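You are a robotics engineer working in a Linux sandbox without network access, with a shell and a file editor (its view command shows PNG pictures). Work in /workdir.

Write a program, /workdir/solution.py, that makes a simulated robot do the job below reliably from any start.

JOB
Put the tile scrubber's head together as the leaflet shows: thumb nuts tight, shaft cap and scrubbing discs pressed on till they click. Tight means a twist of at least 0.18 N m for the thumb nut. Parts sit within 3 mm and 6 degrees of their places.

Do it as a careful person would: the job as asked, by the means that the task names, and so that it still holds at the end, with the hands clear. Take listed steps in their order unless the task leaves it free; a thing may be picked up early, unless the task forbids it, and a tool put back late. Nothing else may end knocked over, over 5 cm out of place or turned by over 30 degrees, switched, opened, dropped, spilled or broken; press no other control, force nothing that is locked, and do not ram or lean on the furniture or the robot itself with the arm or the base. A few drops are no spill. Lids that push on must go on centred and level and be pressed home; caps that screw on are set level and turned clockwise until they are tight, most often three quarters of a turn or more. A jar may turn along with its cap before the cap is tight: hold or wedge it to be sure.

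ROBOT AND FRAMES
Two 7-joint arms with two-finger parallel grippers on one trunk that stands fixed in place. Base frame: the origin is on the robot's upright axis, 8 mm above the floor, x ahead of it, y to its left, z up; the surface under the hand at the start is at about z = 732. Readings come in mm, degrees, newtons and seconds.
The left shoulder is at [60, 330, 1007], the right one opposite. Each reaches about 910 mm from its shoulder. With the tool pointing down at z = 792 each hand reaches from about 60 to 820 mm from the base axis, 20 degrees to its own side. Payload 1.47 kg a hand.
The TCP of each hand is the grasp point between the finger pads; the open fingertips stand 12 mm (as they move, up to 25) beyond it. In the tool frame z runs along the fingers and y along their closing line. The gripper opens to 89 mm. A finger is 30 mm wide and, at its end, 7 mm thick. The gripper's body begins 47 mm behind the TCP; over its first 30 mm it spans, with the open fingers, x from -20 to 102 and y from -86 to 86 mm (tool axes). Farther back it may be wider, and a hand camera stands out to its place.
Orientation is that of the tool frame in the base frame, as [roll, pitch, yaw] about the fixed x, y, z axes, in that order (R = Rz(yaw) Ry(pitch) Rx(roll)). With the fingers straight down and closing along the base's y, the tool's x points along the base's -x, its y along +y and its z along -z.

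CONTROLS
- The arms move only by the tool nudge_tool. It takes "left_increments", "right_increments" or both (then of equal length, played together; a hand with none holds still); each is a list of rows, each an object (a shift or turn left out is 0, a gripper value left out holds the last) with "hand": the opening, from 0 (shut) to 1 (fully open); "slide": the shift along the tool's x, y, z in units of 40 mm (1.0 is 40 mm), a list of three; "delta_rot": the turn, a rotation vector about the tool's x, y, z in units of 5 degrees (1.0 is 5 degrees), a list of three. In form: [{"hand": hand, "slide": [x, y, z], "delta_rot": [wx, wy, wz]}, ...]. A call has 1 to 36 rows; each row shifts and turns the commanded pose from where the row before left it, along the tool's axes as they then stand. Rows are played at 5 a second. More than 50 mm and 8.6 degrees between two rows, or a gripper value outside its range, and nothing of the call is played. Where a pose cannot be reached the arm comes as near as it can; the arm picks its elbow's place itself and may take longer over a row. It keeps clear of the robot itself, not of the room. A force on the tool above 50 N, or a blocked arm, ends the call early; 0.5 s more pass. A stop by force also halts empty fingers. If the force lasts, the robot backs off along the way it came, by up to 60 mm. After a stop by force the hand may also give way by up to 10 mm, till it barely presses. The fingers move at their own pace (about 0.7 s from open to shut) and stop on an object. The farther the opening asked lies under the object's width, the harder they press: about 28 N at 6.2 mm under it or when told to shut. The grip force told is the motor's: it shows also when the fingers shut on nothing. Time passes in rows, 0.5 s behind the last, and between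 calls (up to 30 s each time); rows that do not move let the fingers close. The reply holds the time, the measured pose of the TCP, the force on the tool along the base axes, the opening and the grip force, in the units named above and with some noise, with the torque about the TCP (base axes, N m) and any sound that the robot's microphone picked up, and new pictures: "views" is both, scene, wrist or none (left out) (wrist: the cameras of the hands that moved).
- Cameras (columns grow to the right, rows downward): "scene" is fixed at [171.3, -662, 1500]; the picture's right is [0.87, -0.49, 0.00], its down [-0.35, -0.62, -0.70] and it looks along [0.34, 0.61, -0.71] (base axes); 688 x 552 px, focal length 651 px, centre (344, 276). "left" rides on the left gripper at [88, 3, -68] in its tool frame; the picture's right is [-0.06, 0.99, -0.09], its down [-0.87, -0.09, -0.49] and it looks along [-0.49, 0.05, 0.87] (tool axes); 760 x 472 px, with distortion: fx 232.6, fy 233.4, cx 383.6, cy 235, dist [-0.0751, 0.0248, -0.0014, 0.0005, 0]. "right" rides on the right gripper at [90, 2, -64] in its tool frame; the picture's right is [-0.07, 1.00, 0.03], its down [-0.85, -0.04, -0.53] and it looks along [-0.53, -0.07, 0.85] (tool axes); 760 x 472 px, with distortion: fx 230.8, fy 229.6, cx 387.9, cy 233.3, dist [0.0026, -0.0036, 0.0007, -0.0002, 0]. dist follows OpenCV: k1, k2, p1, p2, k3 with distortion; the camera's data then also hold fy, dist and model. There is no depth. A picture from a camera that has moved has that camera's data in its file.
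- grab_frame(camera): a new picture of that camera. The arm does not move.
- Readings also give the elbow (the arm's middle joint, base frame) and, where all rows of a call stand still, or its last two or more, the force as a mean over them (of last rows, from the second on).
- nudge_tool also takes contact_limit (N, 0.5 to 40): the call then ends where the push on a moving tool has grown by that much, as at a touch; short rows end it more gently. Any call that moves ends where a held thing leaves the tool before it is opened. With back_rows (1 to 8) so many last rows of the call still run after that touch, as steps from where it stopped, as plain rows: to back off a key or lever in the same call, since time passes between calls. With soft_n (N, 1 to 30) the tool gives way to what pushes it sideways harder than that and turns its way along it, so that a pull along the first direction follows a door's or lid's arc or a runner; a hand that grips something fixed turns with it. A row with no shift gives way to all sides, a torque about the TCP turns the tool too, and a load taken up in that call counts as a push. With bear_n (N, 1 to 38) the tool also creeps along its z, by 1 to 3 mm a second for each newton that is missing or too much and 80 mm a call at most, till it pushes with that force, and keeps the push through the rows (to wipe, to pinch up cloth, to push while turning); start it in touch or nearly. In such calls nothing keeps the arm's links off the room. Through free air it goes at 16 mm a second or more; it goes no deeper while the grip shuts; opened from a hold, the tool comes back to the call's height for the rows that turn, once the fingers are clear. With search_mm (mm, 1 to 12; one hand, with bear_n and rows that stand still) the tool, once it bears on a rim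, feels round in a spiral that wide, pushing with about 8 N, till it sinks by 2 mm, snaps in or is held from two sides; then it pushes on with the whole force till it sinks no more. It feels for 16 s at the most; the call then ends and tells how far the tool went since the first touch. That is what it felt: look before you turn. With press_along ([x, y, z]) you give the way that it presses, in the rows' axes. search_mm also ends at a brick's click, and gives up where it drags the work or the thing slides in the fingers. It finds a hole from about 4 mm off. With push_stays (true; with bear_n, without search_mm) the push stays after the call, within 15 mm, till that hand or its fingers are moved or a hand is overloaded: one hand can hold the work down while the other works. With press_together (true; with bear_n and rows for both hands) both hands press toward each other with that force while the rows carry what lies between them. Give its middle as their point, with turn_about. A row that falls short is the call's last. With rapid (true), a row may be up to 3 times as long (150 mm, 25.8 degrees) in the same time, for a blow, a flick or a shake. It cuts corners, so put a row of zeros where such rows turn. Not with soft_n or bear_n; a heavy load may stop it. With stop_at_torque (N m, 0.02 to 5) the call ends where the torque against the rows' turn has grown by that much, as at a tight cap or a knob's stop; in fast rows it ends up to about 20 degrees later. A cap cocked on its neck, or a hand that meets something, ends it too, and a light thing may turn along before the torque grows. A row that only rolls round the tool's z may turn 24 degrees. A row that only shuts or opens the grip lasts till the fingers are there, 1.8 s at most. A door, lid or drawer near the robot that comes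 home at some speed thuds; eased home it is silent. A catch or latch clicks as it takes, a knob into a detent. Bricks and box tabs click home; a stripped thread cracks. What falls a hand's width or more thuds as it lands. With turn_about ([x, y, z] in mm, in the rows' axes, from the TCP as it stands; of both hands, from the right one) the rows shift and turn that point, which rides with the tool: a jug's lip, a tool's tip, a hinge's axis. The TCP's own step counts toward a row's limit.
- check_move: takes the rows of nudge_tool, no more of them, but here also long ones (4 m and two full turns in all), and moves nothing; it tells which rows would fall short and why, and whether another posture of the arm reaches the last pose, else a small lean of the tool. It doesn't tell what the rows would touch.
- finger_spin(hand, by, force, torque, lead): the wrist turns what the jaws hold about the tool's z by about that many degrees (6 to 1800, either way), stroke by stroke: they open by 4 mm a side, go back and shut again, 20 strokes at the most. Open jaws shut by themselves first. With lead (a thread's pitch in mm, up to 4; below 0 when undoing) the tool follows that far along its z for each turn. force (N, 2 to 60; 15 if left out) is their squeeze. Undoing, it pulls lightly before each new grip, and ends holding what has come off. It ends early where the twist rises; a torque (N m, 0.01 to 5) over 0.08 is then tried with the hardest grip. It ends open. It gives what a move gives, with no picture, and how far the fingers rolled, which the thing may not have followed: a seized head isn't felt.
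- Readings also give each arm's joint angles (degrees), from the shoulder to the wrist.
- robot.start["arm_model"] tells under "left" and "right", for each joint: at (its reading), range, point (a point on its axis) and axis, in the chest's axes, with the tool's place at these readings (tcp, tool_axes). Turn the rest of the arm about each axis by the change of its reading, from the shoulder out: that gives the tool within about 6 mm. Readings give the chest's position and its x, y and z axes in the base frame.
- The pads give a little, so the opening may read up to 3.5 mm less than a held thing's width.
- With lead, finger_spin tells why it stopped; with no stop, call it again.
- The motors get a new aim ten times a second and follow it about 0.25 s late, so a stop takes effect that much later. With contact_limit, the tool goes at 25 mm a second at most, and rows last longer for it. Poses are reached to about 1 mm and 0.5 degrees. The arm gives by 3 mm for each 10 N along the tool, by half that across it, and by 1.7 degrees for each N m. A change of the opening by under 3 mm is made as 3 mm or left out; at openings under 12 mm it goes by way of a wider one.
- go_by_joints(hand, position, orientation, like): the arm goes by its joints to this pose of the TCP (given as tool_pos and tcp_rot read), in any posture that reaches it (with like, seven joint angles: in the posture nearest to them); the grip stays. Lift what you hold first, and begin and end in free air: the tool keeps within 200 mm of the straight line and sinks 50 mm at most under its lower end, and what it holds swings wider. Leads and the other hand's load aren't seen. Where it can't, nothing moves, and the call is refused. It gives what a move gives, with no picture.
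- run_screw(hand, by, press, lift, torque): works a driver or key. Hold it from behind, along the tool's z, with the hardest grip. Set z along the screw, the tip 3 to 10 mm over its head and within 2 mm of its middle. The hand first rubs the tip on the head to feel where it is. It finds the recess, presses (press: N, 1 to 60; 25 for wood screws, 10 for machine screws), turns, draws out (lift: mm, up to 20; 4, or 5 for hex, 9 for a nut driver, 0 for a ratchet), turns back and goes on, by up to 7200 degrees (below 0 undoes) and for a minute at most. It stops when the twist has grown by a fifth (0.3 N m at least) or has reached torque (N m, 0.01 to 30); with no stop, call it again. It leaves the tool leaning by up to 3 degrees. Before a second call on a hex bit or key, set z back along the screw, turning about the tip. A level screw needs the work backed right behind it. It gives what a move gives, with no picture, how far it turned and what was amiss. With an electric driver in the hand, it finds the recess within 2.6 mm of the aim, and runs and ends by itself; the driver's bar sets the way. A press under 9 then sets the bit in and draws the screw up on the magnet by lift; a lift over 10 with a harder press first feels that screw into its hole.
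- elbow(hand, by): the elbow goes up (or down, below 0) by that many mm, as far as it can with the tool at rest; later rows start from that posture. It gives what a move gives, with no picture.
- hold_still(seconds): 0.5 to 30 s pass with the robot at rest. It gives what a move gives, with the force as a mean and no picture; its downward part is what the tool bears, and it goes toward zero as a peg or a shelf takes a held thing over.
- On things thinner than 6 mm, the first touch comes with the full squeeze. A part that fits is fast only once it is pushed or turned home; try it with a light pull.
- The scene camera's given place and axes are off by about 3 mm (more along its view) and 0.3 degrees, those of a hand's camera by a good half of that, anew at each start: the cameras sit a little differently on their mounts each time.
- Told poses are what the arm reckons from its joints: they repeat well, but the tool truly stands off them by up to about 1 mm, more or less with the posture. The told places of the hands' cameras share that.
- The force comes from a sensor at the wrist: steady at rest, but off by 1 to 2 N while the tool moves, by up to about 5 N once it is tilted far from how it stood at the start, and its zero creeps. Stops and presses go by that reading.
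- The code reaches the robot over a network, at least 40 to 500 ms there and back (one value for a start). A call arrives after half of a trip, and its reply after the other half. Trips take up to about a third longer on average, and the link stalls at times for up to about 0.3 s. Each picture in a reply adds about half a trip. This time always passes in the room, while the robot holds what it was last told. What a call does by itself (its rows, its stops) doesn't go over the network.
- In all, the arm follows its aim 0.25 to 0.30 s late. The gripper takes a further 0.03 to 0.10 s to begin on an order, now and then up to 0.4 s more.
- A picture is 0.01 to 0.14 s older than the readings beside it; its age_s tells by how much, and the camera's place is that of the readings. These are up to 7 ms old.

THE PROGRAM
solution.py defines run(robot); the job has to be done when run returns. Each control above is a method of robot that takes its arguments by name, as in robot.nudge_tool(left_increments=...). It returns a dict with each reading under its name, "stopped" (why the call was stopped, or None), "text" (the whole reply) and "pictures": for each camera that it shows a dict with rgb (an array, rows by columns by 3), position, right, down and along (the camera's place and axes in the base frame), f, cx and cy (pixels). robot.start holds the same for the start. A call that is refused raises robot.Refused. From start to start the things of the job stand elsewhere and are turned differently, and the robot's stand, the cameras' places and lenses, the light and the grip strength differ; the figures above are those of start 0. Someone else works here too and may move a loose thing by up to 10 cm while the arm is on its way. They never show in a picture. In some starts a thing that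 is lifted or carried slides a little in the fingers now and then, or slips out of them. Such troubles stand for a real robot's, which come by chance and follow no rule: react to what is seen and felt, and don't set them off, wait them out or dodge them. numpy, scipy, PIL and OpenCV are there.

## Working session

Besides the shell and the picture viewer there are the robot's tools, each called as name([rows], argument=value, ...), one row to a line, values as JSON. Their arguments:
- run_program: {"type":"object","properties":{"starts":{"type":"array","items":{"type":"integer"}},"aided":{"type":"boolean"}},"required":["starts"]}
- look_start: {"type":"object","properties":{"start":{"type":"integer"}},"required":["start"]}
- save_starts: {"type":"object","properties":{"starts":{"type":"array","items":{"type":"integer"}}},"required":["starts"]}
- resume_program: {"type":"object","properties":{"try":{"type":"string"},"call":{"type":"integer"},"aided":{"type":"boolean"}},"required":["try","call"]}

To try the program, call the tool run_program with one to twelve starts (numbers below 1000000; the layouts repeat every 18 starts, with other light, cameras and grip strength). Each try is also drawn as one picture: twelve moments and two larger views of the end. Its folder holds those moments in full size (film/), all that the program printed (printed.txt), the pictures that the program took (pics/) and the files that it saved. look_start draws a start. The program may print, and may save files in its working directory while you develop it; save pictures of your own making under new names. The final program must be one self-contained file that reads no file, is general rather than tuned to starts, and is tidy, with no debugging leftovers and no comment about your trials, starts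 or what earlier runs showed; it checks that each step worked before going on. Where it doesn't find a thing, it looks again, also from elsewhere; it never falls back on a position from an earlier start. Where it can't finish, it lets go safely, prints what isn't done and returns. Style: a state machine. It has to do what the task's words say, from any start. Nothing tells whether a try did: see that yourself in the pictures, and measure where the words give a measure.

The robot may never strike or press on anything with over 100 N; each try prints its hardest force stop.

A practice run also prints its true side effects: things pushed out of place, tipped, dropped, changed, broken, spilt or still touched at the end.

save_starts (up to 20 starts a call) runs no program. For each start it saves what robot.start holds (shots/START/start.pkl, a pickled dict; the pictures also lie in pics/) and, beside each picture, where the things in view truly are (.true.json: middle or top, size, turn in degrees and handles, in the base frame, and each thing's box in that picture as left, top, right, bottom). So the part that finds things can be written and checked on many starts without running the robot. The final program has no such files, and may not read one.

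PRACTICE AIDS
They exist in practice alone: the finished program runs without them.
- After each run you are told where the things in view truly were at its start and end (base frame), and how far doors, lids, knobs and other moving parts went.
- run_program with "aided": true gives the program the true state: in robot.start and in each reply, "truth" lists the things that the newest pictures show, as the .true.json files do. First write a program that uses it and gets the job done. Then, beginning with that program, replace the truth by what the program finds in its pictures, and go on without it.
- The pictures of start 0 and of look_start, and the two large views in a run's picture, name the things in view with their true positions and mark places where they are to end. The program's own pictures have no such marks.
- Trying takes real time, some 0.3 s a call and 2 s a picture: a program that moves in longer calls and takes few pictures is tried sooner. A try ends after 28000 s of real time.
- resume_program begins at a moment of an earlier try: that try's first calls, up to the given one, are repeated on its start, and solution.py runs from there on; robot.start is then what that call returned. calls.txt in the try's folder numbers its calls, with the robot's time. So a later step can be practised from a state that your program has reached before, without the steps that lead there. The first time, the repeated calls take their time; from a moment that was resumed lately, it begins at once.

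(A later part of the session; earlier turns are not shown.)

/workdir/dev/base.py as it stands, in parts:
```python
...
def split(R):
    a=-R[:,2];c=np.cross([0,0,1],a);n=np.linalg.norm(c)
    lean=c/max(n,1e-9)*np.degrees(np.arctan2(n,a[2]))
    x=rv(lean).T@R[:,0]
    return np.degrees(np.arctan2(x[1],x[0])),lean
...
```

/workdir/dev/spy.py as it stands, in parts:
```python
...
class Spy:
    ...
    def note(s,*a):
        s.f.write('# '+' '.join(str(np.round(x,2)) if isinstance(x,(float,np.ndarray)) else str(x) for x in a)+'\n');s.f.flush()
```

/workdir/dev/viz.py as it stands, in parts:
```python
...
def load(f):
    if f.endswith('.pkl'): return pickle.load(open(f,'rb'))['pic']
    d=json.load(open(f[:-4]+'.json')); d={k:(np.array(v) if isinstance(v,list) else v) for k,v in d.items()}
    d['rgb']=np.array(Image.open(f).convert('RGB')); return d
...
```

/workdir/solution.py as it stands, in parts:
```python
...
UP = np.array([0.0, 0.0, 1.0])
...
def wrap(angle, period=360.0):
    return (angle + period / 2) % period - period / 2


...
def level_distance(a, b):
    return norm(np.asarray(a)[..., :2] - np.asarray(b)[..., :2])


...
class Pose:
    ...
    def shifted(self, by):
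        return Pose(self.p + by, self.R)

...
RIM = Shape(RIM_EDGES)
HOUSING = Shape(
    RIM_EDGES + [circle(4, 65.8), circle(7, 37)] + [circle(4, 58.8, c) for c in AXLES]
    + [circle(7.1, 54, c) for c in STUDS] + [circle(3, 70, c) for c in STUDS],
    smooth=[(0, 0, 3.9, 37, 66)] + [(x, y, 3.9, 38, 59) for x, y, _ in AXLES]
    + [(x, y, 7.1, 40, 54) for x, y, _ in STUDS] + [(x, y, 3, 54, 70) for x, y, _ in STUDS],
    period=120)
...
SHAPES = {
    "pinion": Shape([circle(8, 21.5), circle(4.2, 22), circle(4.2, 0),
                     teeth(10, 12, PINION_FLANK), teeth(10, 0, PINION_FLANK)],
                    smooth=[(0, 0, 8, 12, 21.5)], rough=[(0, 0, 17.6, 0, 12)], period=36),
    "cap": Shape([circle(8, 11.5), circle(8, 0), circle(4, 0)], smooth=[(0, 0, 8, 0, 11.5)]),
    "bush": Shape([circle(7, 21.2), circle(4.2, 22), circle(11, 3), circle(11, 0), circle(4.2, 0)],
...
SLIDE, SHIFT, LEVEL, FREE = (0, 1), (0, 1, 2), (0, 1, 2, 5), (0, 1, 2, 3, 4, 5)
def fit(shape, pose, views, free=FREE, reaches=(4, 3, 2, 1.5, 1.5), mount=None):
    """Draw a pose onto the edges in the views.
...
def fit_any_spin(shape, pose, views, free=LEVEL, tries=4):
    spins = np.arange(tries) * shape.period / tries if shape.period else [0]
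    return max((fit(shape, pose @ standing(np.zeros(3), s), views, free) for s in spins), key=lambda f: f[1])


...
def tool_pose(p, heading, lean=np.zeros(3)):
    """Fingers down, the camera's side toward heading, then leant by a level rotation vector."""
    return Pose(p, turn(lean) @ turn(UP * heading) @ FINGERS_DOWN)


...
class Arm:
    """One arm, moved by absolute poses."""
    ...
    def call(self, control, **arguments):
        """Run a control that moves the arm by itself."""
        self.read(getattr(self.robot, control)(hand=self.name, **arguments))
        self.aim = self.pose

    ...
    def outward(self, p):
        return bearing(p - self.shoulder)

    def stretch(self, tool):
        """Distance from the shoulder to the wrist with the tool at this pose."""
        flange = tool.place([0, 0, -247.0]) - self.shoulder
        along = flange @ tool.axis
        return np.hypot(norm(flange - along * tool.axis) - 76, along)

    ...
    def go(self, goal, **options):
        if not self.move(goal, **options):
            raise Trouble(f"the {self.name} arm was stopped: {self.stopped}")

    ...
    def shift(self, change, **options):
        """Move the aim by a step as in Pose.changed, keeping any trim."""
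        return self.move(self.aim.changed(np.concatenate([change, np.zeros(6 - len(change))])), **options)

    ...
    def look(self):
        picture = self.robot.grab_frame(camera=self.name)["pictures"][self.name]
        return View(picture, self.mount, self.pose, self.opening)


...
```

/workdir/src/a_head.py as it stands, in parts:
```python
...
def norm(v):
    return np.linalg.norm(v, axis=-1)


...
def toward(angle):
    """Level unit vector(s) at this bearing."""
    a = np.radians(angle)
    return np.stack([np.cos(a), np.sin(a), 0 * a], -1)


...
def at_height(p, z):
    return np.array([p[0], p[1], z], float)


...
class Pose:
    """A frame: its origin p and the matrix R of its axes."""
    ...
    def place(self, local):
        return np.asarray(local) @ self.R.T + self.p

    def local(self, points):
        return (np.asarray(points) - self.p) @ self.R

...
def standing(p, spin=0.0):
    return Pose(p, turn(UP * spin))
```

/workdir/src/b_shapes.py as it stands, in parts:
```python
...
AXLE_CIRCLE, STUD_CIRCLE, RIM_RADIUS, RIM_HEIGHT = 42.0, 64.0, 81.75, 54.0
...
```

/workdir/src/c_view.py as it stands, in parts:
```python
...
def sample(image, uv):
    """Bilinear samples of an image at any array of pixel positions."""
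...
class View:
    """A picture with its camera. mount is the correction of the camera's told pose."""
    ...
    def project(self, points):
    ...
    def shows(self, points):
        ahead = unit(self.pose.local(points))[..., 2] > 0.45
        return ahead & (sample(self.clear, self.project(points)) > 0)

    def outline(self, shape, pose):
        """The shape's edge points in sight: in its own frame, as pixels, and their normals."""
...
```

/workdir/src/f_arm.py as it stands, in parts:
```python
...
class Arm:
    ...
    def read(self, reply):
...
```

```bash
cd /workdir; cat > dev/lg <<'E'
#!/bin/bash
# lg run from to
awk -v a=$2 -v b=$3 '{ if ($1+0>0) n=$1+0; if (n>=a && n<=b && $2!="pic") print }' /workdir/runs/$1/log.txt | sed -e 's/ |J.*//' -e 's/nudge_ //' -e 's/the force on the tool changed by as much.*/touch}/' -e "s/{'stopped': .stopped in/{/" -e 's/ (\(left\|right\) hand)//' -e 's/contact_limit/cl/' -e 's/R\[-\?1[78][09]\.[0-9],-\?0\.[0-9],/R[/' | cut -c1-${4:-260}
E
chmod +x dev/lg; dev/lg 009_start0 20 200; grep '^#' runs/009_start4/log.txt | grep -v 'one view\|in hand\|held\|two views' | cut -c1-200;  tail -1 runs/009_start4/log.txt
```

```text
20 t42.0 l n=12 P[535.5,3.9,872.6] R[99.6] F[-0.3,0.1,-0.2] Tz0.0 w88.9 
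# calib left [537.18  -4.96 753.36] 5.31 0.75 [ 1.95  3.87 -7.01  0.14 -0.04 -0.04]
22 t43.0 l n=1 P[535.3,4.1,878.0] R[99.7] F[0.0,0.1,-0.2] Tz0.0 w88.9 
23 t45.6 l n=6 P[395.8,233.8,878.2] R[89.8] F[0.0,0.2,-0.2] Tz0.0 w39.9 
24 t46.5 l n=2 P[396.2,234.1,814.1] R[89.8] F[-0.3,0.1,0.5] Tz0.0 w39.9 
# pinion [395. 279. 744.] 0.0 one view [394.69 279.93 744.  ] -0.79 0.37
26 t47.8 l n=2 P[394.7,279.6,806.5] R[89.9] F[-0.2,-0.2,0.0] Tz0.01 w39.9 
# two views [394.56 278.72 739.63] -0.64 0.34
# two views z fixed [394.76 280.04 744.  ] -0.61 0.31
28 t50.3 l n=1 cl=8 P[393.9,279.8,781.6] R[90.2] F[0.0,0.1,0.1] Tz0.0 w39.9 
29 t51.1 l n=1 P[394.6,280.7,781.8] R[90.2] F[-0.1,0.2,0.2] Tz0.0 w39.9 
30 t51.9 l n=1 P[395.1,279.3,781.3] R[89.7] F[0.4,0.2,-0.3] Tz0.0 w39.9 
31 t53.0 l n=1 P[395.1,279.3,781.3] R[89.7] F[0.3,0.1,-0.2] Tz0.0 w16.1 
# held [ 0.74 -0.34 37.3 ]
# in hand [ 1.75 -0.19 37.3 ] -0.04 0.33
33 t54.5 l n=3 P[394.9,280.1,878.3] R[89.8] F[0.1,0.0,-0.8] Tz0.01 w16.1 
34 t56.7 l n=8 P[537.5,-6.4,878.3] R[89.7] F[0.4,-0.1,-0.8] Tz0.0 w16.1 
35 t57.5 l n=1 P[537.4,-5.5,875.6] R[90.3] F[-0.1,0.1,-0.8] Tz0.0 w16.1 
# in hand [ 0.31 -0.46 37.3 ] 0.29 0.31
# in hand free [ 4.34  2.35 34.96] 8.24 0.34
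# housing [537.08  -5.07 753.36] 0.89
37 t58.4 l n=1 P[537.3,-5.7,860.7] R[90.3] F[-0.2,0.4,-0.9] Tz0.0 w16.1 
# miss [-0.22 -0.11 -0.04  0.   -0.   -0.3 ]
38 t62.6 l n=18 cl=6 P[537.1,-5.3,826.2] R[90.2] F[0.3,-0.2,-0.9] Tz0.01 w16.1 
# z 35.54 [-0.02 -0.51  1.46  0.   -0.   -0.2 ]
39 t63.6 l n=1 P[537.1,-5.3,826.3] R[90.2] F[0.3,-0.2,0.1] Tz0.01 w24.1 
40 t65.1 l n=1 P[537.4,-5.5,865.3] R[90.2] F[-0.1,-0.1,0.0] Tz0.0 w24.1 
# placed [-0.06 -0.14 36.23] 0.67 [('brass pinion', [536.0, -6.0, 792.0], [781.0, 803.0], 0)]
42 t66.4 l n=2 P[536.9,-5.7,925.9] R[90.2] F[-0.2,0.1,0.2] Tz0.0 w24.1 
43 t69.5 go_by_ l  P[370.6,399.3,999.9] R[89.9] F[0.0,0.0,-0.2] Tz0.0 w24.1 
44 t71.6 r n=7 P[401.3,-151.9,879.5] R[-89.9] F[-0.2,-0.3,0.0] Tz0.01 w39.9 
45 t72.6 r n=2 P[401.5,-152.8,814.3] R[-90.0] F[-0.2,0.2,0.2] Tz0.02 w39.9 
# cap [ 401. -198.  744.] -70.0 one view [ 400.93 -197.91  744.  ] -70.0 0.72
47 t73.7 r n=2 P[400.5,-198.0,795.0] R[-90.0] F[-0.2,-0.1,-0.1] Tz0.01 w39.9 
# two views [ 400.86 -196.95  741.61] -70.0 0.67
# two views z fixed [ 400.88 -198.03  744.  ] -70.0 0.59
49 t75.4 r n=1 cl=8 P[401.0,-197.3,770.8] R[-90.0] F[-0.1,0.0,-0.2] Tz0.01 w39.9 
50 t76.2 r n=1 P[401.0,-197.4,771.1] R[-90.0] F[0.0,-0.1,0.1] Tz0.01 w39.9 
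51 t77.0 r n=1 P[401.4,-198.7,771.0] R[-90.0] F[0.1,0.0,-0.2] Tz0.01 w39.9 
52 t78.2 r n=1 P[401.3,-198.7,770.9] R[-90.0] F[-0.3,-0.1,-0.2] Tz0.01 w15.7 
# held [-0.72  0.42 26.9 ]
# in hand [ 0.84  0.43 26.9 ] -70.0 0.5
54 t79.6 r n=3 P[400.9,-199.3,878.8] R[-90.0] F[-0.1,0.1,0.0] Tz0.0 w15.7 
55 t81.6 r n=6 P[536.4,-6.9,878.7] R[-89.9] F[-0.5,0.0,0.1] Tz0.02 w15.7 
56 t82.4 r n=1 P[536.2,-7.3,854.8] R[-90.0] F[-0.6,-0.3,-0.1] Tz0.01 w15.7 
# in hand [-1.1   0.56 26.9 ] -70.0 0.4
# in hand free [-6.24  0.72 32.14] 6.1 0.64
# housing [536.06  -6.02 742.32] 0.72
58 t83.3 r n=1 P[536.6,-7.0,840.2] R[-90.0] F[0.1,0.4,0.0] Tz0.01 w15.7 
59 t84.0 r n=1 P[536.3,-6.7,838.7] R[-89.9] F[-0.3,0.0,-0.1] Tz0.02 w15.7 
60 t84.8 r n=1 P[536.1,-6.4,839.7] R[-89.9] F[-0.4,-0.1,0.2] Tz0.01 w15.7 
61 t85.6 r n=1 P[536.2,-6.5,838.5] R[-90.5] F[-0.3,0.0,0.2] Tz0.01 w15.7 
62 t86.4 r n=1 P[536.3,-6.3,839.9] R[-89.9] F[-0.4,-0.1,0.0] Tz0.0 w15.7 
63 t87.2 r n=1 P[535.5,-7.1,838.9] R[-89.9] F[-0.1,0.0,-0.1] Tz0.0 w15.7 
# miss [ 0.56  0.36  0.32 -0.2  -0.1  -0.1 ]
64 t89.3 r n=7 cl=6 P[536.3,-7.4,831.0] R[-89.9] F[0.1,-0.1,0.8] Tz0.0 w15.7 { row 7: touch}
# z 61.79 [-0.24  0.66 -2.78 -0.2  -0.1  -0.1 ]
65 t96.9 r n=5 bear_n=30 search_mm=3 P[535.6,-8.6,829.6] R[-179.2,1.2,-89.9] F[0.0,0.4,0.0] Tz-0.01 w15.7 { row 5: it sank and bears again,or is held from two sides; the commanded pose is now t','the right tool went since the first touch': [-0.8,-1.4,-1.2],'he
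# z 60.41 [ 0.46  1.86 -1.38 -1.2   0.8  -0.09]
66 t97.9 r n=1 P[536.4,-9.1,829.6] R[-179.2,1.2,-89.9] F[0.1,0.4,0.2] Tz0.01 w24.5 
67 t98.6 r n=1 P[536.0,-9.2,869.5] R[-179.1,1.2,-89.9] F[0.2,0.0,0.1] Tz0.01 w24.5 
# placed [ 0.32  4.24 53.37] 0.82 [('brass pinion', [536.0, -7.0, 792.0], [781.0, 803.0], 0), ('shaft cap', [536.0, -7.0, 809.0], [803.0, 815.0], 0)]
69 t99.8 r n=2 P[536.5,-9.7,929.4] R[-179.1,1.1,-89.9] F[-0.1,0.0,-0.3] Tz0.0 w24.5 
70 t101.6 go_by_ r  P[369.1,-399.9,1000.0] R[-89.8] F[0.1,0.1,0.0] Tz0.01 w24.5 
71 t104.0 l n=5 P[436.7,279.0,878.9] R[89.9] F[-0.2,0.3,0.1] Tz0.0 w38.1 
72 t105.0 l n=2 P[437.4,278.6,813.6] R[89.9] F[-0.2,0.1,-0.4] Tz0.01 w38.1 
74 t106.8 l n=2 P[437.6,279.0,879.2] R[89.9] F[0.1,0.5,-0.4] Tz0.0 w38.1 
75 t107.6 l n=1 P[422.2,251.7,878.4] R[89.9] F[-0.3,0.0,-0.1] Tz-0.01 w38.1 
76 t108.6 l n=2 P[422.3,251.6,813.6] R[89.9] F[0.2,0.4,0.1] Tz0.0 w38.1 
78 t109.7 l n=2 P[421.9,252.0,879.2] R[89.9] F[0.3,0.4,-0.4] Tz-0.01 w38.1 
79 t110.7 l n=2 P[387.1,191.5,879.2] R[89.9] F[0.2,0.2,-0.3] Tz-0.01 w38.1 
80 t111.7 l n=2 P[387.4,191.4,814.4] R[90.3] F[-0.1,0.5,-0.1] Tz0.0 w38.1 
# bush [387. 237. 744.] 167.0 one view [386.92 235.31 744.  ] 167.0 0.51
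82 t112.6 l n=1 P[386.5,235.5,803.3] R[90.4] F[-0.2,-0.1,-0.1] Tz0.0 w38.1 
# two views [386.7  237.48 753.69] 167.0 0.81
# two views z fixed [386.53 233.64 744.  ] 167.0 0.43
84 t114.3 l n=1 cl=8 P[386.4,233.9,778.2] R[89.8] F[0.2,0.3,0.0] Tz0.01 w38.1 
85 t115.3 l n=1 P[386.3,233.9,778.3] R[89.8] F[-0.2,0.4,0.4] Tz0.0 w13.6 
# held [-0.26  0.17 34.3 ]
# in hand [-1.28 -0.17 34.3 ] 167.0 0.34
87 t116.8 l n=3 P[386.3,233.4,879.2] R[89.8] F[0.0,0.4,-0.4] Tz-0.01 w13.6 
88 t119.5 l n=7 P[579.5,-0.3,881.1] R[89.9] F[-0.2,0.2,-0.6] Tz0.0 w13.6 
89 t121.1 l n=1 P[580.2,-0.2,864.6] R[89.9] F[0.0,-0.1,-0.1] Tz-0.01 w13.6 
# in hand [-1.59 -0.33 34.3 ] 167.1 0.34
# in hand free [-1.87 -1.04 35.84] 3.8 0.33
# housing [536.57  -5.81 753.36] 0.82
91 t122.0 l n=1 P[578.7,-2.2,850.6] R[89.9] F[-0.1,0.0,-0.4] Tz0.0 w13.6 
92 t122.8 l n=1 P[578.5,-2.0,850.4] R[89.9] F[-0.2,0.0,-0.1] Tz-0.01 w13.6 
93 t123.5 l n=1 P[577.8,-1.3,850.6] R[90.4] F[-0.3,0.3,-0.6] Tz0.0 w13.6 
94 t124.3 l n=1 P[578.7,-1.5,850.8] R[89.9] F[-0.1,0.0,-0.5] Tz-0.01 w13.6 
# miss [-0.31 -0.17 -0.14  0.4  -0.1   0.1 ]
95 t126.8 l n=16 cl=6 P[579.1,-1.8,837.4] R[89.9] F[0.1,0.7,0.9] Tz0.0 w13.3 { row 10: touch}
# z 49.75 [ -0.71   0.13 -15.74   0.4   -0.1    0.1 ]
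96 t133.3 l n=5 bear_n=8 search_mm=3 P[578.7,-5.3,811.1] R[90.0] F[-0.4,0.3,2.1] Tz0.01 w13.3 { row 5: it sank and bears again,or is held from two sides; the commanded pose is now th','the left tool went since the first touch': [-0.5,-3.7,-26.1]}
# z 23.44 [-0.31  3.63 10.56 -0.1   0.2   0.  ]
97 t134.3 l n=1 P[578.5,-5.3,810.1] R[90.0] F[0.0,0.6,0.1] Tz-0.01 w22.4 
98 t135.1 l n=1 P[578.0,-4.8,849.8] R[90.1] F[-0.2,0.3,-0.6] Tz-0.01 w22.4 
# placed [42.59 -0.35 33.62] 0.68 [('bronze bush', [578.0, -3.0, 789.0], [778.0, 800.0], 0)]
100 t136.1 l n=1 P[579.1,-5.7,879.2] R[90.1] F[-0.4,0.1,-0.3] Tz0.0 w22.4 
101 t138.1 l n=6 P[640.1,251.4,879.0] R[90.1] F[0.2,0.5,-0.5] Tz-0.01 w38.5 
102 t139.9 l n=2 P[639.8,250.5,814.7] R[90.0] F[-0.4,0.4,0.0] Tz-0.01 w38.5 
# bush [640. 296. 744.] 140.0 one view [639.56 295.25 744.  ] 140.0 0.48
104 t141.0 l n=2 P[639.5,295.2,803.8] R[89.9] F[-0.1,0.0,-0.1] Tz0.0 w38.5 
# two views [639.87 297.1  753.04] 140.0 0.81
# two views z fixed [639.83 293.62 744.  ] 140.0 0.44
106 t142.7 l n=1 cl=8 P[640.0,293.8,779.5] R[90.0] F[0.0,0.0,-0.4] Tz0.0 w38.5 
107 t143.9 l n=1 P[640.0,293.8,779.5] R[90.0] F[-0.1,0.0,-0.4] Tz0.0 w14.0 
# held [-0.24 -0.11 35.5 ]
# in hand [-1.01 -0.47 35.5 ] 140.0 0.33
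109 t145.2 l n=3 P[639.6,293.8,879.9] R[90.0] F[-0.2,0.1,0.0] Tz0.0 w0.0 { row 3: the held thing left the tool; the commanded pose is now the measured one'}
# calib right [564.1  -16.31 746.16] 4.14 0.75 [-0.88 -5.02  6.52 -0.14  0.3  -0.36]
# calib left [563.88 -16.77 744.63] 3.96 0.73 [-0.28 -6.48  7.59 -0.02  0.09 -0.27]
# housing [563.96 -16.52 744.63] 0.9
# miss [-0.04  0.17 -0.17  0.2   0.1   0.4 ]
# z 45.67 [-0.04  0.67 -8.67  0.1   0.1   0.4 ]
# z 45.18 [ 1.86  0.17 -8.17  0.3   0.9  -0.1 ]
# placed [-1.7   1.37 38.03] 0.63 [('brass pinion', [562.0, -16.0, 801.0], [790.0, 812.0], 0)]
# housing [562.27 -16.01 744.63] 0.9
# miss [-0.33 -0.33 -0.87 -0.   -0.    0.  ]
# z 68.27 [-0.13 -0.23 -9.27  0.2   0.   -0.1 ]
# z 67.5 [ 0.97 -1.53 -8.47  1.69  2.1  -0.33]
# placed [-0.19 -2.95 56.96] 0.82 [('brass pinion', [563.0, -16.0, 801.0], [790.0, 812.0], 0), ('shaft cap', [562.0, -16.0, 820.0], [814.0, 826.0], 0)]
# housing [561.94 -16.68 744.63] 0.83
# miss [-0.06 -0.93 -0.08  0.    0.2   0.1 ]
# z 42.67 [-0.56 -0.53 -8.68  0.1   0.1  -0.1 ]
# z 41.48 [ 0.44 -0.93 -7.48  0.7   1.2   0.29]
# placed [41.92 -1.42 33.7 ] 0.66 [('bronze bush', [604.0, -14.0, 798.0], [787.0, 809.0], 0)]
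# housing [561.81 -16.62 744.63] 0.83
# miss [-0.06 -0.27  0.53 -0.2  -0.2   0.1 ]
# z 48.17 [ -0.06  -0.77 -14.17  -0.    -0.1    0.1 ]
# z 38.58 [-0.56 -0.17 -4.57  0.49 -0.22  3.9 ]
# placed [-21.13  35.32  33.21] 0.66 [('bronze bush', [539.0, 18.0, 798.0], [787.0, 809.0], 0)]
# housing [561.59 -17.03 744.63] 0.83
# miss [-0.15 -0.55  0.23 -0.4  -0.2  -0.1 ]
# z 50.97 [ -0.25  -0.55 -16.97  -0.2   -0.    -0.2 ]
# z 41.87 [-0.55 -1.15 -7.87  0.6  -0.2  -0.1 ]
# placed [-20.47 -37.56  33.53] 0.67 [('bronze bush', [544.0, -55.0, 798.0], [787.0, 809.0], 0)]
# housing [562.01 -17.2  746.16] 0.64
# pinion 24.11 0.6 -81.65
# miss [-0.32  0.21  0.06 -0.1  -0.01 -0.05]
# z 62.54 [-6.200e-01  2.100e-01 -2.554e+01 -1.000e-01 -1.000e-02 -5.000e-02]
# z 43.04 [-1.22  2.11 -6.04 -0.3  -0.04 -0.15]
# placed [42.55  1.34 35.37] 0.86 [('bronze bush', [604.0, -14.0, 798.0], [787.0, 809.0], 0), ('nylon gear', [605.0, -14.0, 807.0], [790.0, 824.0], 0)]
# housing [562.15 -17.28 744.63] 0.86
# pinion -2.53 0.2 84.4
# miss [ 0.22  0.13 -0.17  0.1  -0.01 -0.2 ]
# z 62.47 [-2.800e-01 -5.700e-01 -2.547e+01  1.000e-01 -1.000e-02 -2.000e-01]
# z 44.58 [ 1.02 -2.67 -7.57  0.94  0.31  0.6 ]
# placed [-21.69  37.33  37.47] 0.74 [('bronze bush', [538.0, 18.0, 798.0], [787.0, 809.0], 0), ('nylon gear', [538.0, 19.0, 807.0], [790.0, 824.0], 0)]
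# housing [561.48 -17.13 744.63] 0.83
# pinion -5.55 0.49 84.91
# miss [ 0.02 -0.11  0.13 -0.31 -0.07  0.11]
# z 62.07 [-3.800e-01  1.900e-01 -2.507e+01 -1.000e-02 -1.000e-01  1.000e-02]
# z 50.51 [ -1.98  -0.91 -13.47   0.57  -2.66  -0.17]
# placed [-21.19 -38.65  34.59] 0.38 [('bronze bush', [543.0, -55.0, 798.0], [787.0, 809.0], 0), ('nylon gear', [544.0, -56.0, 813.0], [792.0, 834.0], 5)]
# housing [564.07 -16.65 746.16] 0.18
# miss [-0.19 -0.47 -2.34 -0.08 -0.06 -0.11]
# z 75.94 [ -0.19  -0.17 -21.94  -0.03  -0.14  -0.21]
# z 59.34 [ 1.71 -0.87 -5.34 -0.08 -0.06 -0.61]
# placed [-1.65  0.9  54.33] 0.56 [('brass pinion', [562.0, -17.0, 801.0], [790.0, 812.0], 0), ('gear cover', [563.0, -16.0, 819.0], [807.0, 830.0], 0), ('shaft cap', [562.0, -17.0, 820.0], [814.0, 82
# housing [562.83 -16.47 744.63] 0.23
# miss [-0.77  1.09 -2.07  0.3   0.2  -0.1 ]
# z 73.27 [ -0.37   2.19 -16.27   0.4    0.4   -0.1 ]
# z 67.87 [  0.83  -0.31 -10.87   0.5   -0.4    0.  ]
# z 68.17 ow: [275.0, 297.2, 1209.9]
# [{'name': 'thumb nut', 'centre': [590.0, 38.0, 827.0], 'size': [26.0, 26.0, 16.0], 'yaw': 137.0, 'tilt': 25, 'foot_top_z': [812.0, 842.0]}]
# z 67.38  [264.0, 278.1, 1217.9]
# [{'name': 'thumb nut', 'centre': [590.0, 41.0, 825.0], 'size': [26.0, 26.0, 16.0], 'yaw': 134.0, 'tilt': 0, 'foot_top_z': [817.0, 833.0]}]
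# z 66.08 : [261.0, 270.9, 1217.9]
# [{'name': 'thumb nut', 'centre': [590.0, 41.0, 823.0], 'size': [26.0, 26.0, 16.0], 'yaw': 135.0, 'tilt': 0, 'foot_top_z': [815.0, 831.0]}]
# z 64.99 : [262.1, 269.9, 1217.2]
# [{'name': 'thumb nut', 'centre': [590.0, 41.0, 821.0], 'size': [26.0, 26.0, 16.0], 'yaw': 134.0, 'tilt': 0, 'foot_top_z': [813.0, 829.0]}]
# placed [29.91 51.55 62.55] 0.7 [('thumb nut', [590.0, 41.0, 821.0], [813.0, 829.0], 0)]
295 t619.9 nudge_ r n=1 contact_limit=8 P[424.5,-13.5,784.2] R[-179.9,-0.1,-90.0] F[-0.1,-0.3,0.1] Tz-0.01 w79.6 {'stopped': 'stopped in row 1 (right hand): the force on the tool changed by as much as was asked; the commanded pose now l'} |J[-68,-79,91,119,81,83,83] T[0.04,0.01,-0.01] g0.0 rt1850
```

```bash
cd /workdir; grep -v '^#\|pic' runs/009_start4/log.txt | awk '{print $1,$2,$NF}' | awk 'NR%18==0' | tr '\n' ';'; echo; grep 'finger\|search' runs/009_start4/log.txt | sed -e 's/the commanded pose is now[a-z ]*//' -e 's/stopped in row//' | cut -c1-420;  grep '^65 ' runs/009_start0/log.txt; grep -A12 '^# disc' runs/009_start4/log.txt | cut -c1-200
```

```text
28 t57.4 rt39;49 t90.3 rt114;72 t121.7 rt215;94 t153.4 rt338;117 t176.6 rt386;140 t219.2 rt541;163 t247.9 rt616;184 t276.3 rt682;208 t319.2 rt865;230 t350.0 rt962;253 t376.4 rt1065;275 t399.9 rt1134;right_tcp_rot: [-179.8, -90.1];right_grip_width: 32.3 32.3;chest position: 1007.0];
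43 t82.0 nudge_ l n=5 bear_n=8 search_mm=3 P[562.1,-16.3,827.8] R[179.1,0.3,90.1] F[-3.3,-0.5,2.3] Tz0.0 w14.7 {'stopped': ' 5 (left hand): it sank and bears again,or is held from two sides; ','the left tool went since the first touch': [-2.1,0.5,-0.2]} |J[44,35,-12,92,8,52,119] T[0.03,0.18,0.0] g28.0 rt101
67 t115.8 nudge_ l n=5 bear_n=30 search_mm=3 P[561.3,-14.5,838.7] R[177.9,1.7,90.3] F[-0.8,0.9,3.6] Tz-0.01 w15.6 {'stopped': ' 5 (left hand): it sank and bears again,or is held from two sides; ','the left tool went since the first touch': [-1.1,1.2,-0.7]} |J[43,32,-11,94,8,50,119] T[0.01,0.06,-0.01] g27.9 rt203
93 t152.3 nudge_ l n=5 bear_n=8 search_mm=3 P[603.4,-13.5,821.4] R[178.8,0.7,89.7] F[-0.8,0.6,1.1] Tz0.0 w12.8 {'stopped': ' 5 (left hand): it sank and bears again,or is held from two sides; ','the left tool went since the first touch': [-1.4,0.6,0.0]} |J[40,41,-11,82,9,55,116] T[0.0,0.07,0.0] g28.0 rt334
119 t197.1 nudge_ l n=5 bear_n=8 search_mm=3 P[538.9,19.0,818.0] R[-179.8,0.5,86.1] F[-0.1,-0.3,7.5] Tz-0.03 w13.2 {'the left tool went since the first touch': [0.4,-0.1,-3.3]} |J[41,29,-10,102,7,48,113] T[0.07,0.1,-0.03] g27.9 rt504
145 t227.1 nudge_ l n=5 bear_n=8 search_mm=3 P[543.7,-53.5,821.7] R[-179.8,0.6,90.1] F[-0.1,0.1,1.5] Tz0.0 w12.8 {'stopped': ' 5 (left hand): it sank and bears again,or is held from two sides; ','the left tool went since the first touch': [0.0,0.4,-7.3]} |J[44,37,-8,89,6,53,124] T[0.0,0.06,0.0] g27.9 rt589
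170 t259.1 nudge_ r n=5 bear_n=8 search_mm=3 P[605.1,-16.2,830.3] R[-180.0,0.3,-81.5] F[-0.6,0.2,0.3] Tz0.01 w20.9 {'stopped': ' 5 (right hand): it sank and bears again,or is held from two sides; ','the right tool went since the first touch': [0.5,-2.1,-19.2]} |J[-105,-72,99,80,71,84,78] T[0.0,0.0,0.01] g28.0 rt661
193 t301.3 nudge_ l n=5 bear_n=8 search_mm=3 P[537.7,20.6,830.8] R[179.6,0.9,83.8] F[0.6,-0.4,2.3] Tz-0.01 w20.5 {'stopped': ' 5 (left hand): it sank and bears again,or is held from two sides; ','the left tool went since the first touch': [-1.3,2.5,-0.9]} |J[-1,33,39,102,-25,51,133] T[0.06,0.04,-0.01] g27.7 rt838
216 t334.2 nudge_ l n=5 bear_n=8 search_mm=3 P[545.0,-54.2,836.8] R[-177.4,0.8,85.1] F[0.5,0.5,0.7] Tz0.01 w20.5 {'stopped': ' 5 (left hand): it sank and bears again,or is held from two sides; ','the left tool went since the first touch': [1.6,1.3,-8.6]} |J[10,43,36,84,-25,62,137] T[-0.01,0.04,0.01] g27.8 rt947
249 t373.0 nudge_ r n=5 bear_n=8 search_mm=3 P[562.3,-15.7,836.4] R[-180.0,0.1,-55.2] F[-0.4,-0.1,0.9] Tz0.0 w24.9 {'stopped': ' 5 (right hand): it sank and bears again,or is held from two sides; ','the right tool went since the first touch': [-1.8,1.0,-16.6]} |J[-97,-61,105,91,61,75,53] T[0.02,-0.07,0.0] g28.8 rt1059
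276 t411.0 nudge_ l n=5 bear_n=8 search_mm=3 P[590.1,40.9,842.8] R[-179.6,0.5,90.0] F[-1.1,0.1,2.3] Tz0.0 w24.4 {'stopped': ' 5 (left hand): it sank and bears again,or is held from two sides; ','the left tool went since the first touch': [-1.8,3.1,-4.1]} |J[1,38,34,91,-23,58,132] T[0.07,0.0,0.0] g27.4 rt1201
277 t452.2 finger l by=720 lead=1.0 torque=0.25 P[589.9,41.1,843.1] R[179.7,-0.4,-90.2] F[-0.3,-0.1,0.2] Tz0.0 w37.6 {'fingers rolled': 720.0,'strokes': 5} |J[0,38,35,91,-24,58,-47] T[0.02,-0.03,0.0] g0.0 rt1347
right_finger_force: 0.0
fingers rolled: 720.0
279 t502.5 finger l by=720 lead=1.0 torque=0.25 P[590.0,40.4,842.3] R[179.5,-1.0,-90.3] F[0.0,-0.1,0.1] Tz-0.01 w37.6 {'fingers rolled': 720.0,'strokes': 6} |J[8,35,24,92,-15,55,-52] T[0.01,0.01,-0.01] g0.1 rt1506
right_finger_force: 0.0
fingers rolled: 720.0
281 t554.8 finger l by=720 lead=1.0 torque=0.25 P[589.8,40.5,841.0] R[179.3,-0.8,-90.5] F[0.1,-0.4,0.0] Tz-0.01 w37.6 {'fingers rolled': 720.0,'strokes': 6} |J[11,35,21,91,-13,55,-53] T[0.04,0.02,-0.01] g0.1 rt1668
right_finger_force: 0.0
fingers rolled: 720.0
283 t605.4 finger l by=720 lead=1.0 torque=0.25 P[589.8,41.4,839.9] R[178.7,-0.9,-91.4] F[-0.2,-0.3,0.4] Tz-0.01 w37.6 {'fingers rolled': 720.0,'strokes': 6} |J[11,35,20,91,-12,56,-55] T[0.02,-0.01,-0.01] g0.1 rt1834
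right_finger_force: 0.1
fingers rolled: 720.0
65 t96.9 nudge_ r n=5 bear_n=30 search_mm=3 P[535.6,-8.6,829.6] R[-179.2,1.2,-89.9] F[0.0,0.4,0.0] Tz-0.01 w15.7 {'stopped': 'stopped in row 5 (right hand): it sank and bears again,or is held from two sides; the commanded pose is now t','the right tool went since the first touch': [-0.8,-1.4,-1.2],'heard': 'snap'} |J[-89,-74,92,97,76,84,84] T[-0.07,0.02,-0.01] g28.7 rt98
# disc [425. -13. 753.] -12.0 one view [425.01 -13.76 753.  ] -11.24 0.26
293 t617.8 nudge_ r n=2 P[424.2,-13.8,801.3] R[179.8,0.0,-89.9] F[-0.2,0.0,0.4] Tz0.0 w79.6  |J[-68,-79,89,118,80,85,83] T[-0.01,0.0,0.0] g0.1 rt1843
294 pic right
# two views [424.83 -13.87 753.01] -11.35 0.25
# two views z fixed [424.81 -13.85 753.  ] -11.32 0.25
295 t619.9 nudge_ r n=1 contact_limit=8 P[424.5,-13.5,784.2] R[-179.9,-0.1,-90.0] F[-0.1,-0.3,0.1] Tz-0.01 w79.6 {'stopped': 'stopped in row 1 (right hand): the force on the tool changed by as much as
```

```bash
cd /workdir; cat > src/e_find.py <<'E'


def ground_grid(xs, ys, z):
    return np.stack(np.broadcast_arrays(xs[:, None], ys[None, :], float(z)), -1)


def find_red_ring(views, heights):
    """Rough pose of the housing, and the share of its rim that shows red in the best view."""
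    step = 3.0
    xs, ys = np.arange(150, 900, step), np.arange(-550, 550, step)
    radii = norm(ground_grid(np.arange(-30, 31) * step, np.arange(-30, 31) * step, 0))
    ring, inside = np.abs(radii - RIM_RADIUS + 2) < 4, radii < 55
    kernel = ring / ring.sum() - inside / inside.sum()
    best = (-1.0, None, 0.0)
    for z in heights:
        grid = ground_grid(xs, ys, z + RIM_HEIGHT)
        votes = []
        for view in views:
            tones = sample(view.tones, view.project(grid))
            red = (tones[..., 0] > 1.22 * tones[..., 1:].max(-1)) & view.shows(grid)
            votes.append(cv2.filter2D(red.astype(np.float32), -1, kernel, borderType=cv2.BORDER_CONSTANT))
        total = np.sum(votes, 0)
        cell = np.unravel_index(np.argmax(total), total.shape)
        if total[cell] > best[0]:
            best = (total[cell], standing(at_height(grid[cell], z)), max(v[cell] for v in votes))
    return best[1:]
E
cat > dev/lib.py <<'E'
import sys,pickle,glob,json,time,os;sys.path.insert(0,'/workdir/dev')
for f in sorted(glob.glob('/workdir/src/*.py')): exec(compile(open(f).read(),f,'exec'))
import viz
np.set_printoptions(precision=2,suppress=True,linewidth=200)
def ld(f):
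    d=pickle.load(open(f,'rb'))
    if 'png' in d: d['pic']['rgb']=cv2.imdecode(d['png'],1)
    return d
def lv(f,mount=None):
    d=ld(f);h=d['cam'];l=d['last']
    if h=='scene': return View(d['pic'])
    if mount is None: mount=d.get('meta',{}).get(h,np.zeros(6))
    v=View(d['pic'],mount,Pose(l[h+'_tool_pos'],Rotation.from_euler('xyz',l[h+'_tcp_rot'],degrees=True).as_matrix()),l[h+'_grip_width'])
    v.truth=d.get('truth');v.meta=d.get('meta');v.cam=h;v.file=f;return v
def truth(s):
    th={}
    for c in ['scene','right','left']:
        for t in json.load(open(f'/workdir/shots/{s%18}/pics/000_{c}.true.json'))['things']: th[(t['name'],tuple(t['centre']))]=dict(t,kind=t['name'].split()[-1])
    return list(th.values())
def true_housing(s):
    h=[t for t in truth(s) if t['kind']=='housing'][0]
    return standing(at_height(np.array(h['centre'])-26.5*toward(h['yaw']+90),h['foot_top_z'][0]),h['yaw']+90)
def show(v,c,half,things=(),n=250,gain=1.3):
    c=np.array(c,float);uv=v.project(c);sc=n/(2*half*v.focal[0]/max(v.pose.local(c)[2],1))
    M=np.array([[sc,0,n/2-uv[0]*sc],[0,sc,n/2-uv[1]*sc]]);im=cv2.warpAffine(np.clip(v.rgb*gain,0,255).astype(np.uint8),M,(n,n),flags=cv2.INTER_CUBIC)
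    for sh,P in things:
        for u in (v.outline(sh,P)[1]-uv)*sc+n/2:
            x,y=u.round().astype(int)
            if 0<=x<n-1 and 0<=y<n-1: im[y:y+2,x:x+2]=(0,255,0)
    return im
E
python3 - <<'E'
exec(open('dev/lib.py').read())
o=[]
for s in range(54):
    st=pickle.load(open(f'shots/{s}/start.pkl','rb'));t=time.time()
    P,sc=find_red_ring([View(p) for p in st['pictures'].values()],np.arange(730,776,15));o.append([*(P.p-true_housing(s).p),sc,time.time()-t])
o=np.array(o);print(o.min(0),o.max(0),np.sort(o[:,3])[:5])
# finger shape
ims=[]
for f in ['runs/008_start0/bush_v.pkl','runs/008_start18/disc_v.pkl']:
    d=ld(f);v=lv(f);l=d['last'];T=Pose(l['left_tool_pos'],Rotation.from_euler('xyz',l['left_tcp_rot'],degrees=True).as_matrix())
    y,z=np.meshgrid(np.arange(-100,100,1/3),np.arange(-90,50,1/3));X=np.stack([0*y-15,y,z],-1)
    im=np.clip(sample(v.rgb,v.project(T.place(X)))*1.6,0,255).astype(np.uint8);im[::30,::4]=(255,0,0);im[::4,::30]=(255,0,0);im[270]=(0,255,0);im[:,300]=(0,255,0);ims.append(im)
for f in ['runs/006_start0/w89.pkl','runs/006_start0/w22.pkl']:
    v=lv(f);im=np.clip(v.rgb*1.5,0,255).astype(np.uint8);im[cv2.morphologyEx(v.clear,cv2.MORPH_GRADIENT,np.ones((2,2)))>0]=(255,0,0);ims.append(im[:,80:680])
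viz.grid(ims,2)
E
```

```text
[ -3.54  -4.15 -21.     0.73   0.25] [7.46 5.15 1.   0.98 0.29] [0.73 0.76 0.76 0.77 0.77]
```

View /workdir/m.png

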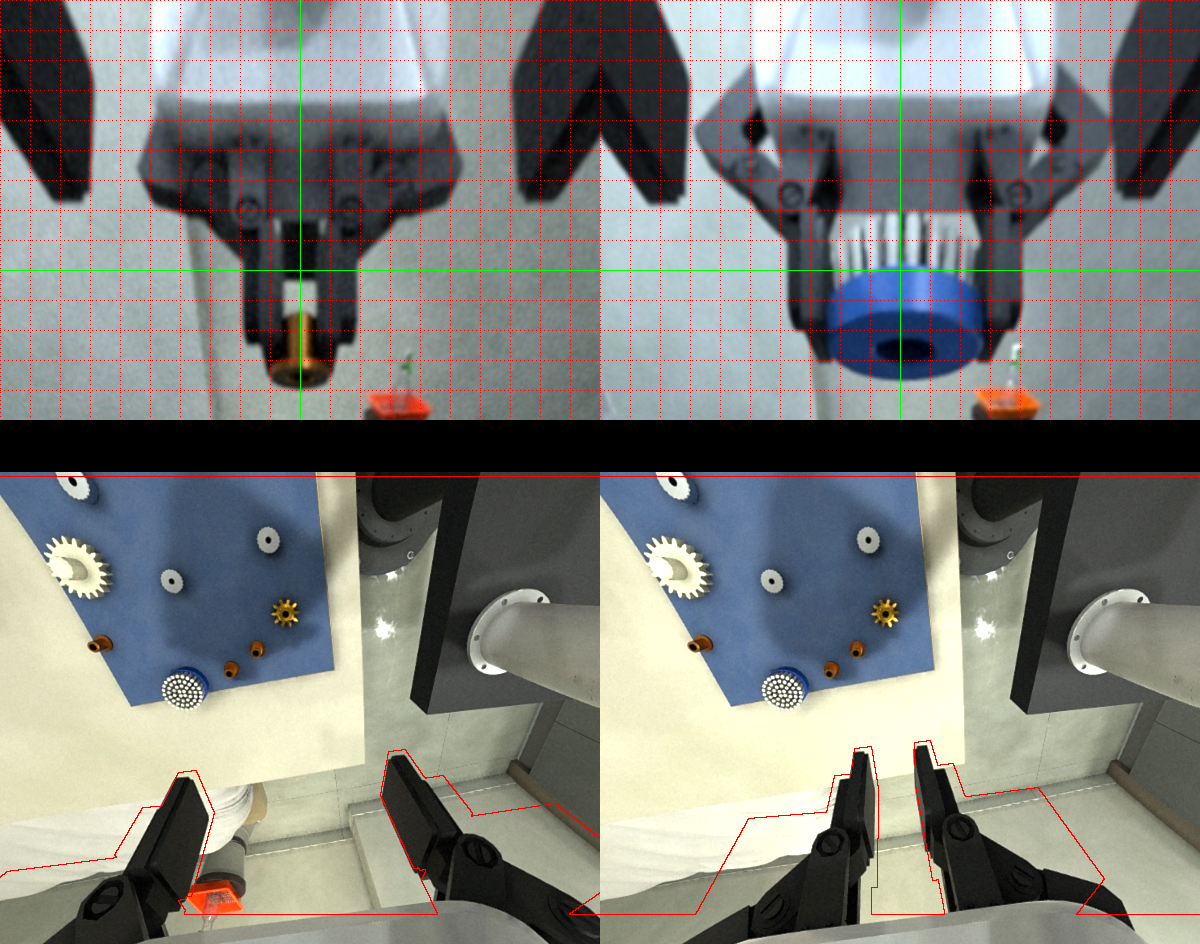

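```bash
cd /workdir; cat > dev/exp2.py <<'E'

def run(robot):
    robot=Spy(robot);note=robot.note
    T=robot.start['truth']
    L,R=Arm(robot,'left'),Arm(robot,'right')
    robot.meta={'left':L.mount,'right':R.mount}
    H,sc=find_red_ring([View(p) for p in robot.start['pictures'].values()],np.arange(730,776,15))
    def park(a): a.call('go_by_joints',position=[370,400*a.side,1000],orientation=[180,0,90*a.side],like=[-13,-20,0,120,0,80,77])
    def pitched(p,hd,pitch): return tool_pose(p,hd,toward(hd-90)*pitch)
    def within(a,g):
        while a.stretch(g)>630: g=g.shifted(-5*toward(a.outward(g.p)))
        return g
    def travel(a,goal,opening=None):
        z=H.p[2]+135
        if a.aim.p[2]<z-2: a.go(Pose(at_height(a.aim.p,z),a.aim.R))
        a.go(Pose(at_height(goal.p,max(z,goal.p[2])),goal.R),opening=opening)
        if goal.p[2]<z: a.go(goal)
    park(L);park(R)
    for a in (R,L):
        robot.meta['tag']='calib'
        V=[];o=a.outward(H.p)
        for d,pitch,off,z in[(90,25,-10,150),(90,-25,-15,115),(-90,-25,-15,115),(-90,30,0,110)]:
            hd=o+d*a.side
            a.go(within(a,pitched(H.p+off*toward(hd)+UP*z,hd,pitch)));V.append(a.look())
            if len(V)==1 and a is R:
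                H,sc=find_red_ring(V,H.p[2]+np.arange(-25,26,5));H,s=fit(RIM,H,V,SHIFT,(8,5,3,2));note('rough',H.p,sc,s)
        P,s=fit(RIM,H,V,SHIFT,(8,5,3,2),a.mount);P,s=fit_any_spin(HOUSING,P,V[:2],(5,),15);P=standing(P.p,wrap(P.spin,120));P,s=fit(HOUSING,P,V,LEVEL,(3,2,1.5,1.5),a.mount);note('calib',a.name,P.p,P.spin,s,a.mount);H=P
        robot.meta['H']=(H.p,H.R)
        robot.meta['tag']='survey'
        hd=90*a.side+H.spin
        for y in (40,170,300,430):
            a.go(within(a,pitched(H.place([-15,(y-60)*a.side,165]),hd,17)));a.look()
        hd=90*a.side;seen=set()
        for t in sorted(T,key=lambda t:-abs(t['centre'][1])):
            k=t['name'].split()[-1];c=np.array(t['centre'])
            if k not in SHAPES or c[1]*a.side<0: continue
            odd=t['tilt']>0 or t['foot_top_z'][0]<H.p[2]-5
            if not odd and (k in seen or level_distance(c,H.p)<170): continue
            if not odd: seen.add(k)
            robot.meta['tag']=(k,tuple(c))
            for i,(bk,sd) in enumerate([(75,0),(0,0)]+([(40,70),(40,-70)] if odd else [])):
                p=at_height(c,H.p[2]+62)-bk*toward(hd)+sd*toward(hd+90)
                if level_distance(p,H.p)<170: p[2]+=38
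                g=within(a,tool_pose(p,hd))
                if i==0: travel(a,g)
                else:
                    if abs(g.p[2]-a.aim.p[2])>10: a.go(Pose(at_height(a.aim.p,g.p[2]) if g.p[2]>a.aim.p[2] else at_height(g.p,a.aim.p[2]),g.R))
                    a.go(g)
                a.look()
        travel(a,tool_pose(H.place([-75,0,100])+np.array([0,28*a.side,0]),hd),14);a.go(a.aim.shifted(-UP*17));a.shift(-UP*8,contact_limit=2,stride=1);note('touch',a.name,a.pose.p[2]-24.7-54-H.p[2])
        a.shift(UP*80);park(a)
E
cat src/[a-f]_*.py dev/spy.py dev/exp2.py > solution.py; python3 -c "import solution"
```

```text
(no output)
```

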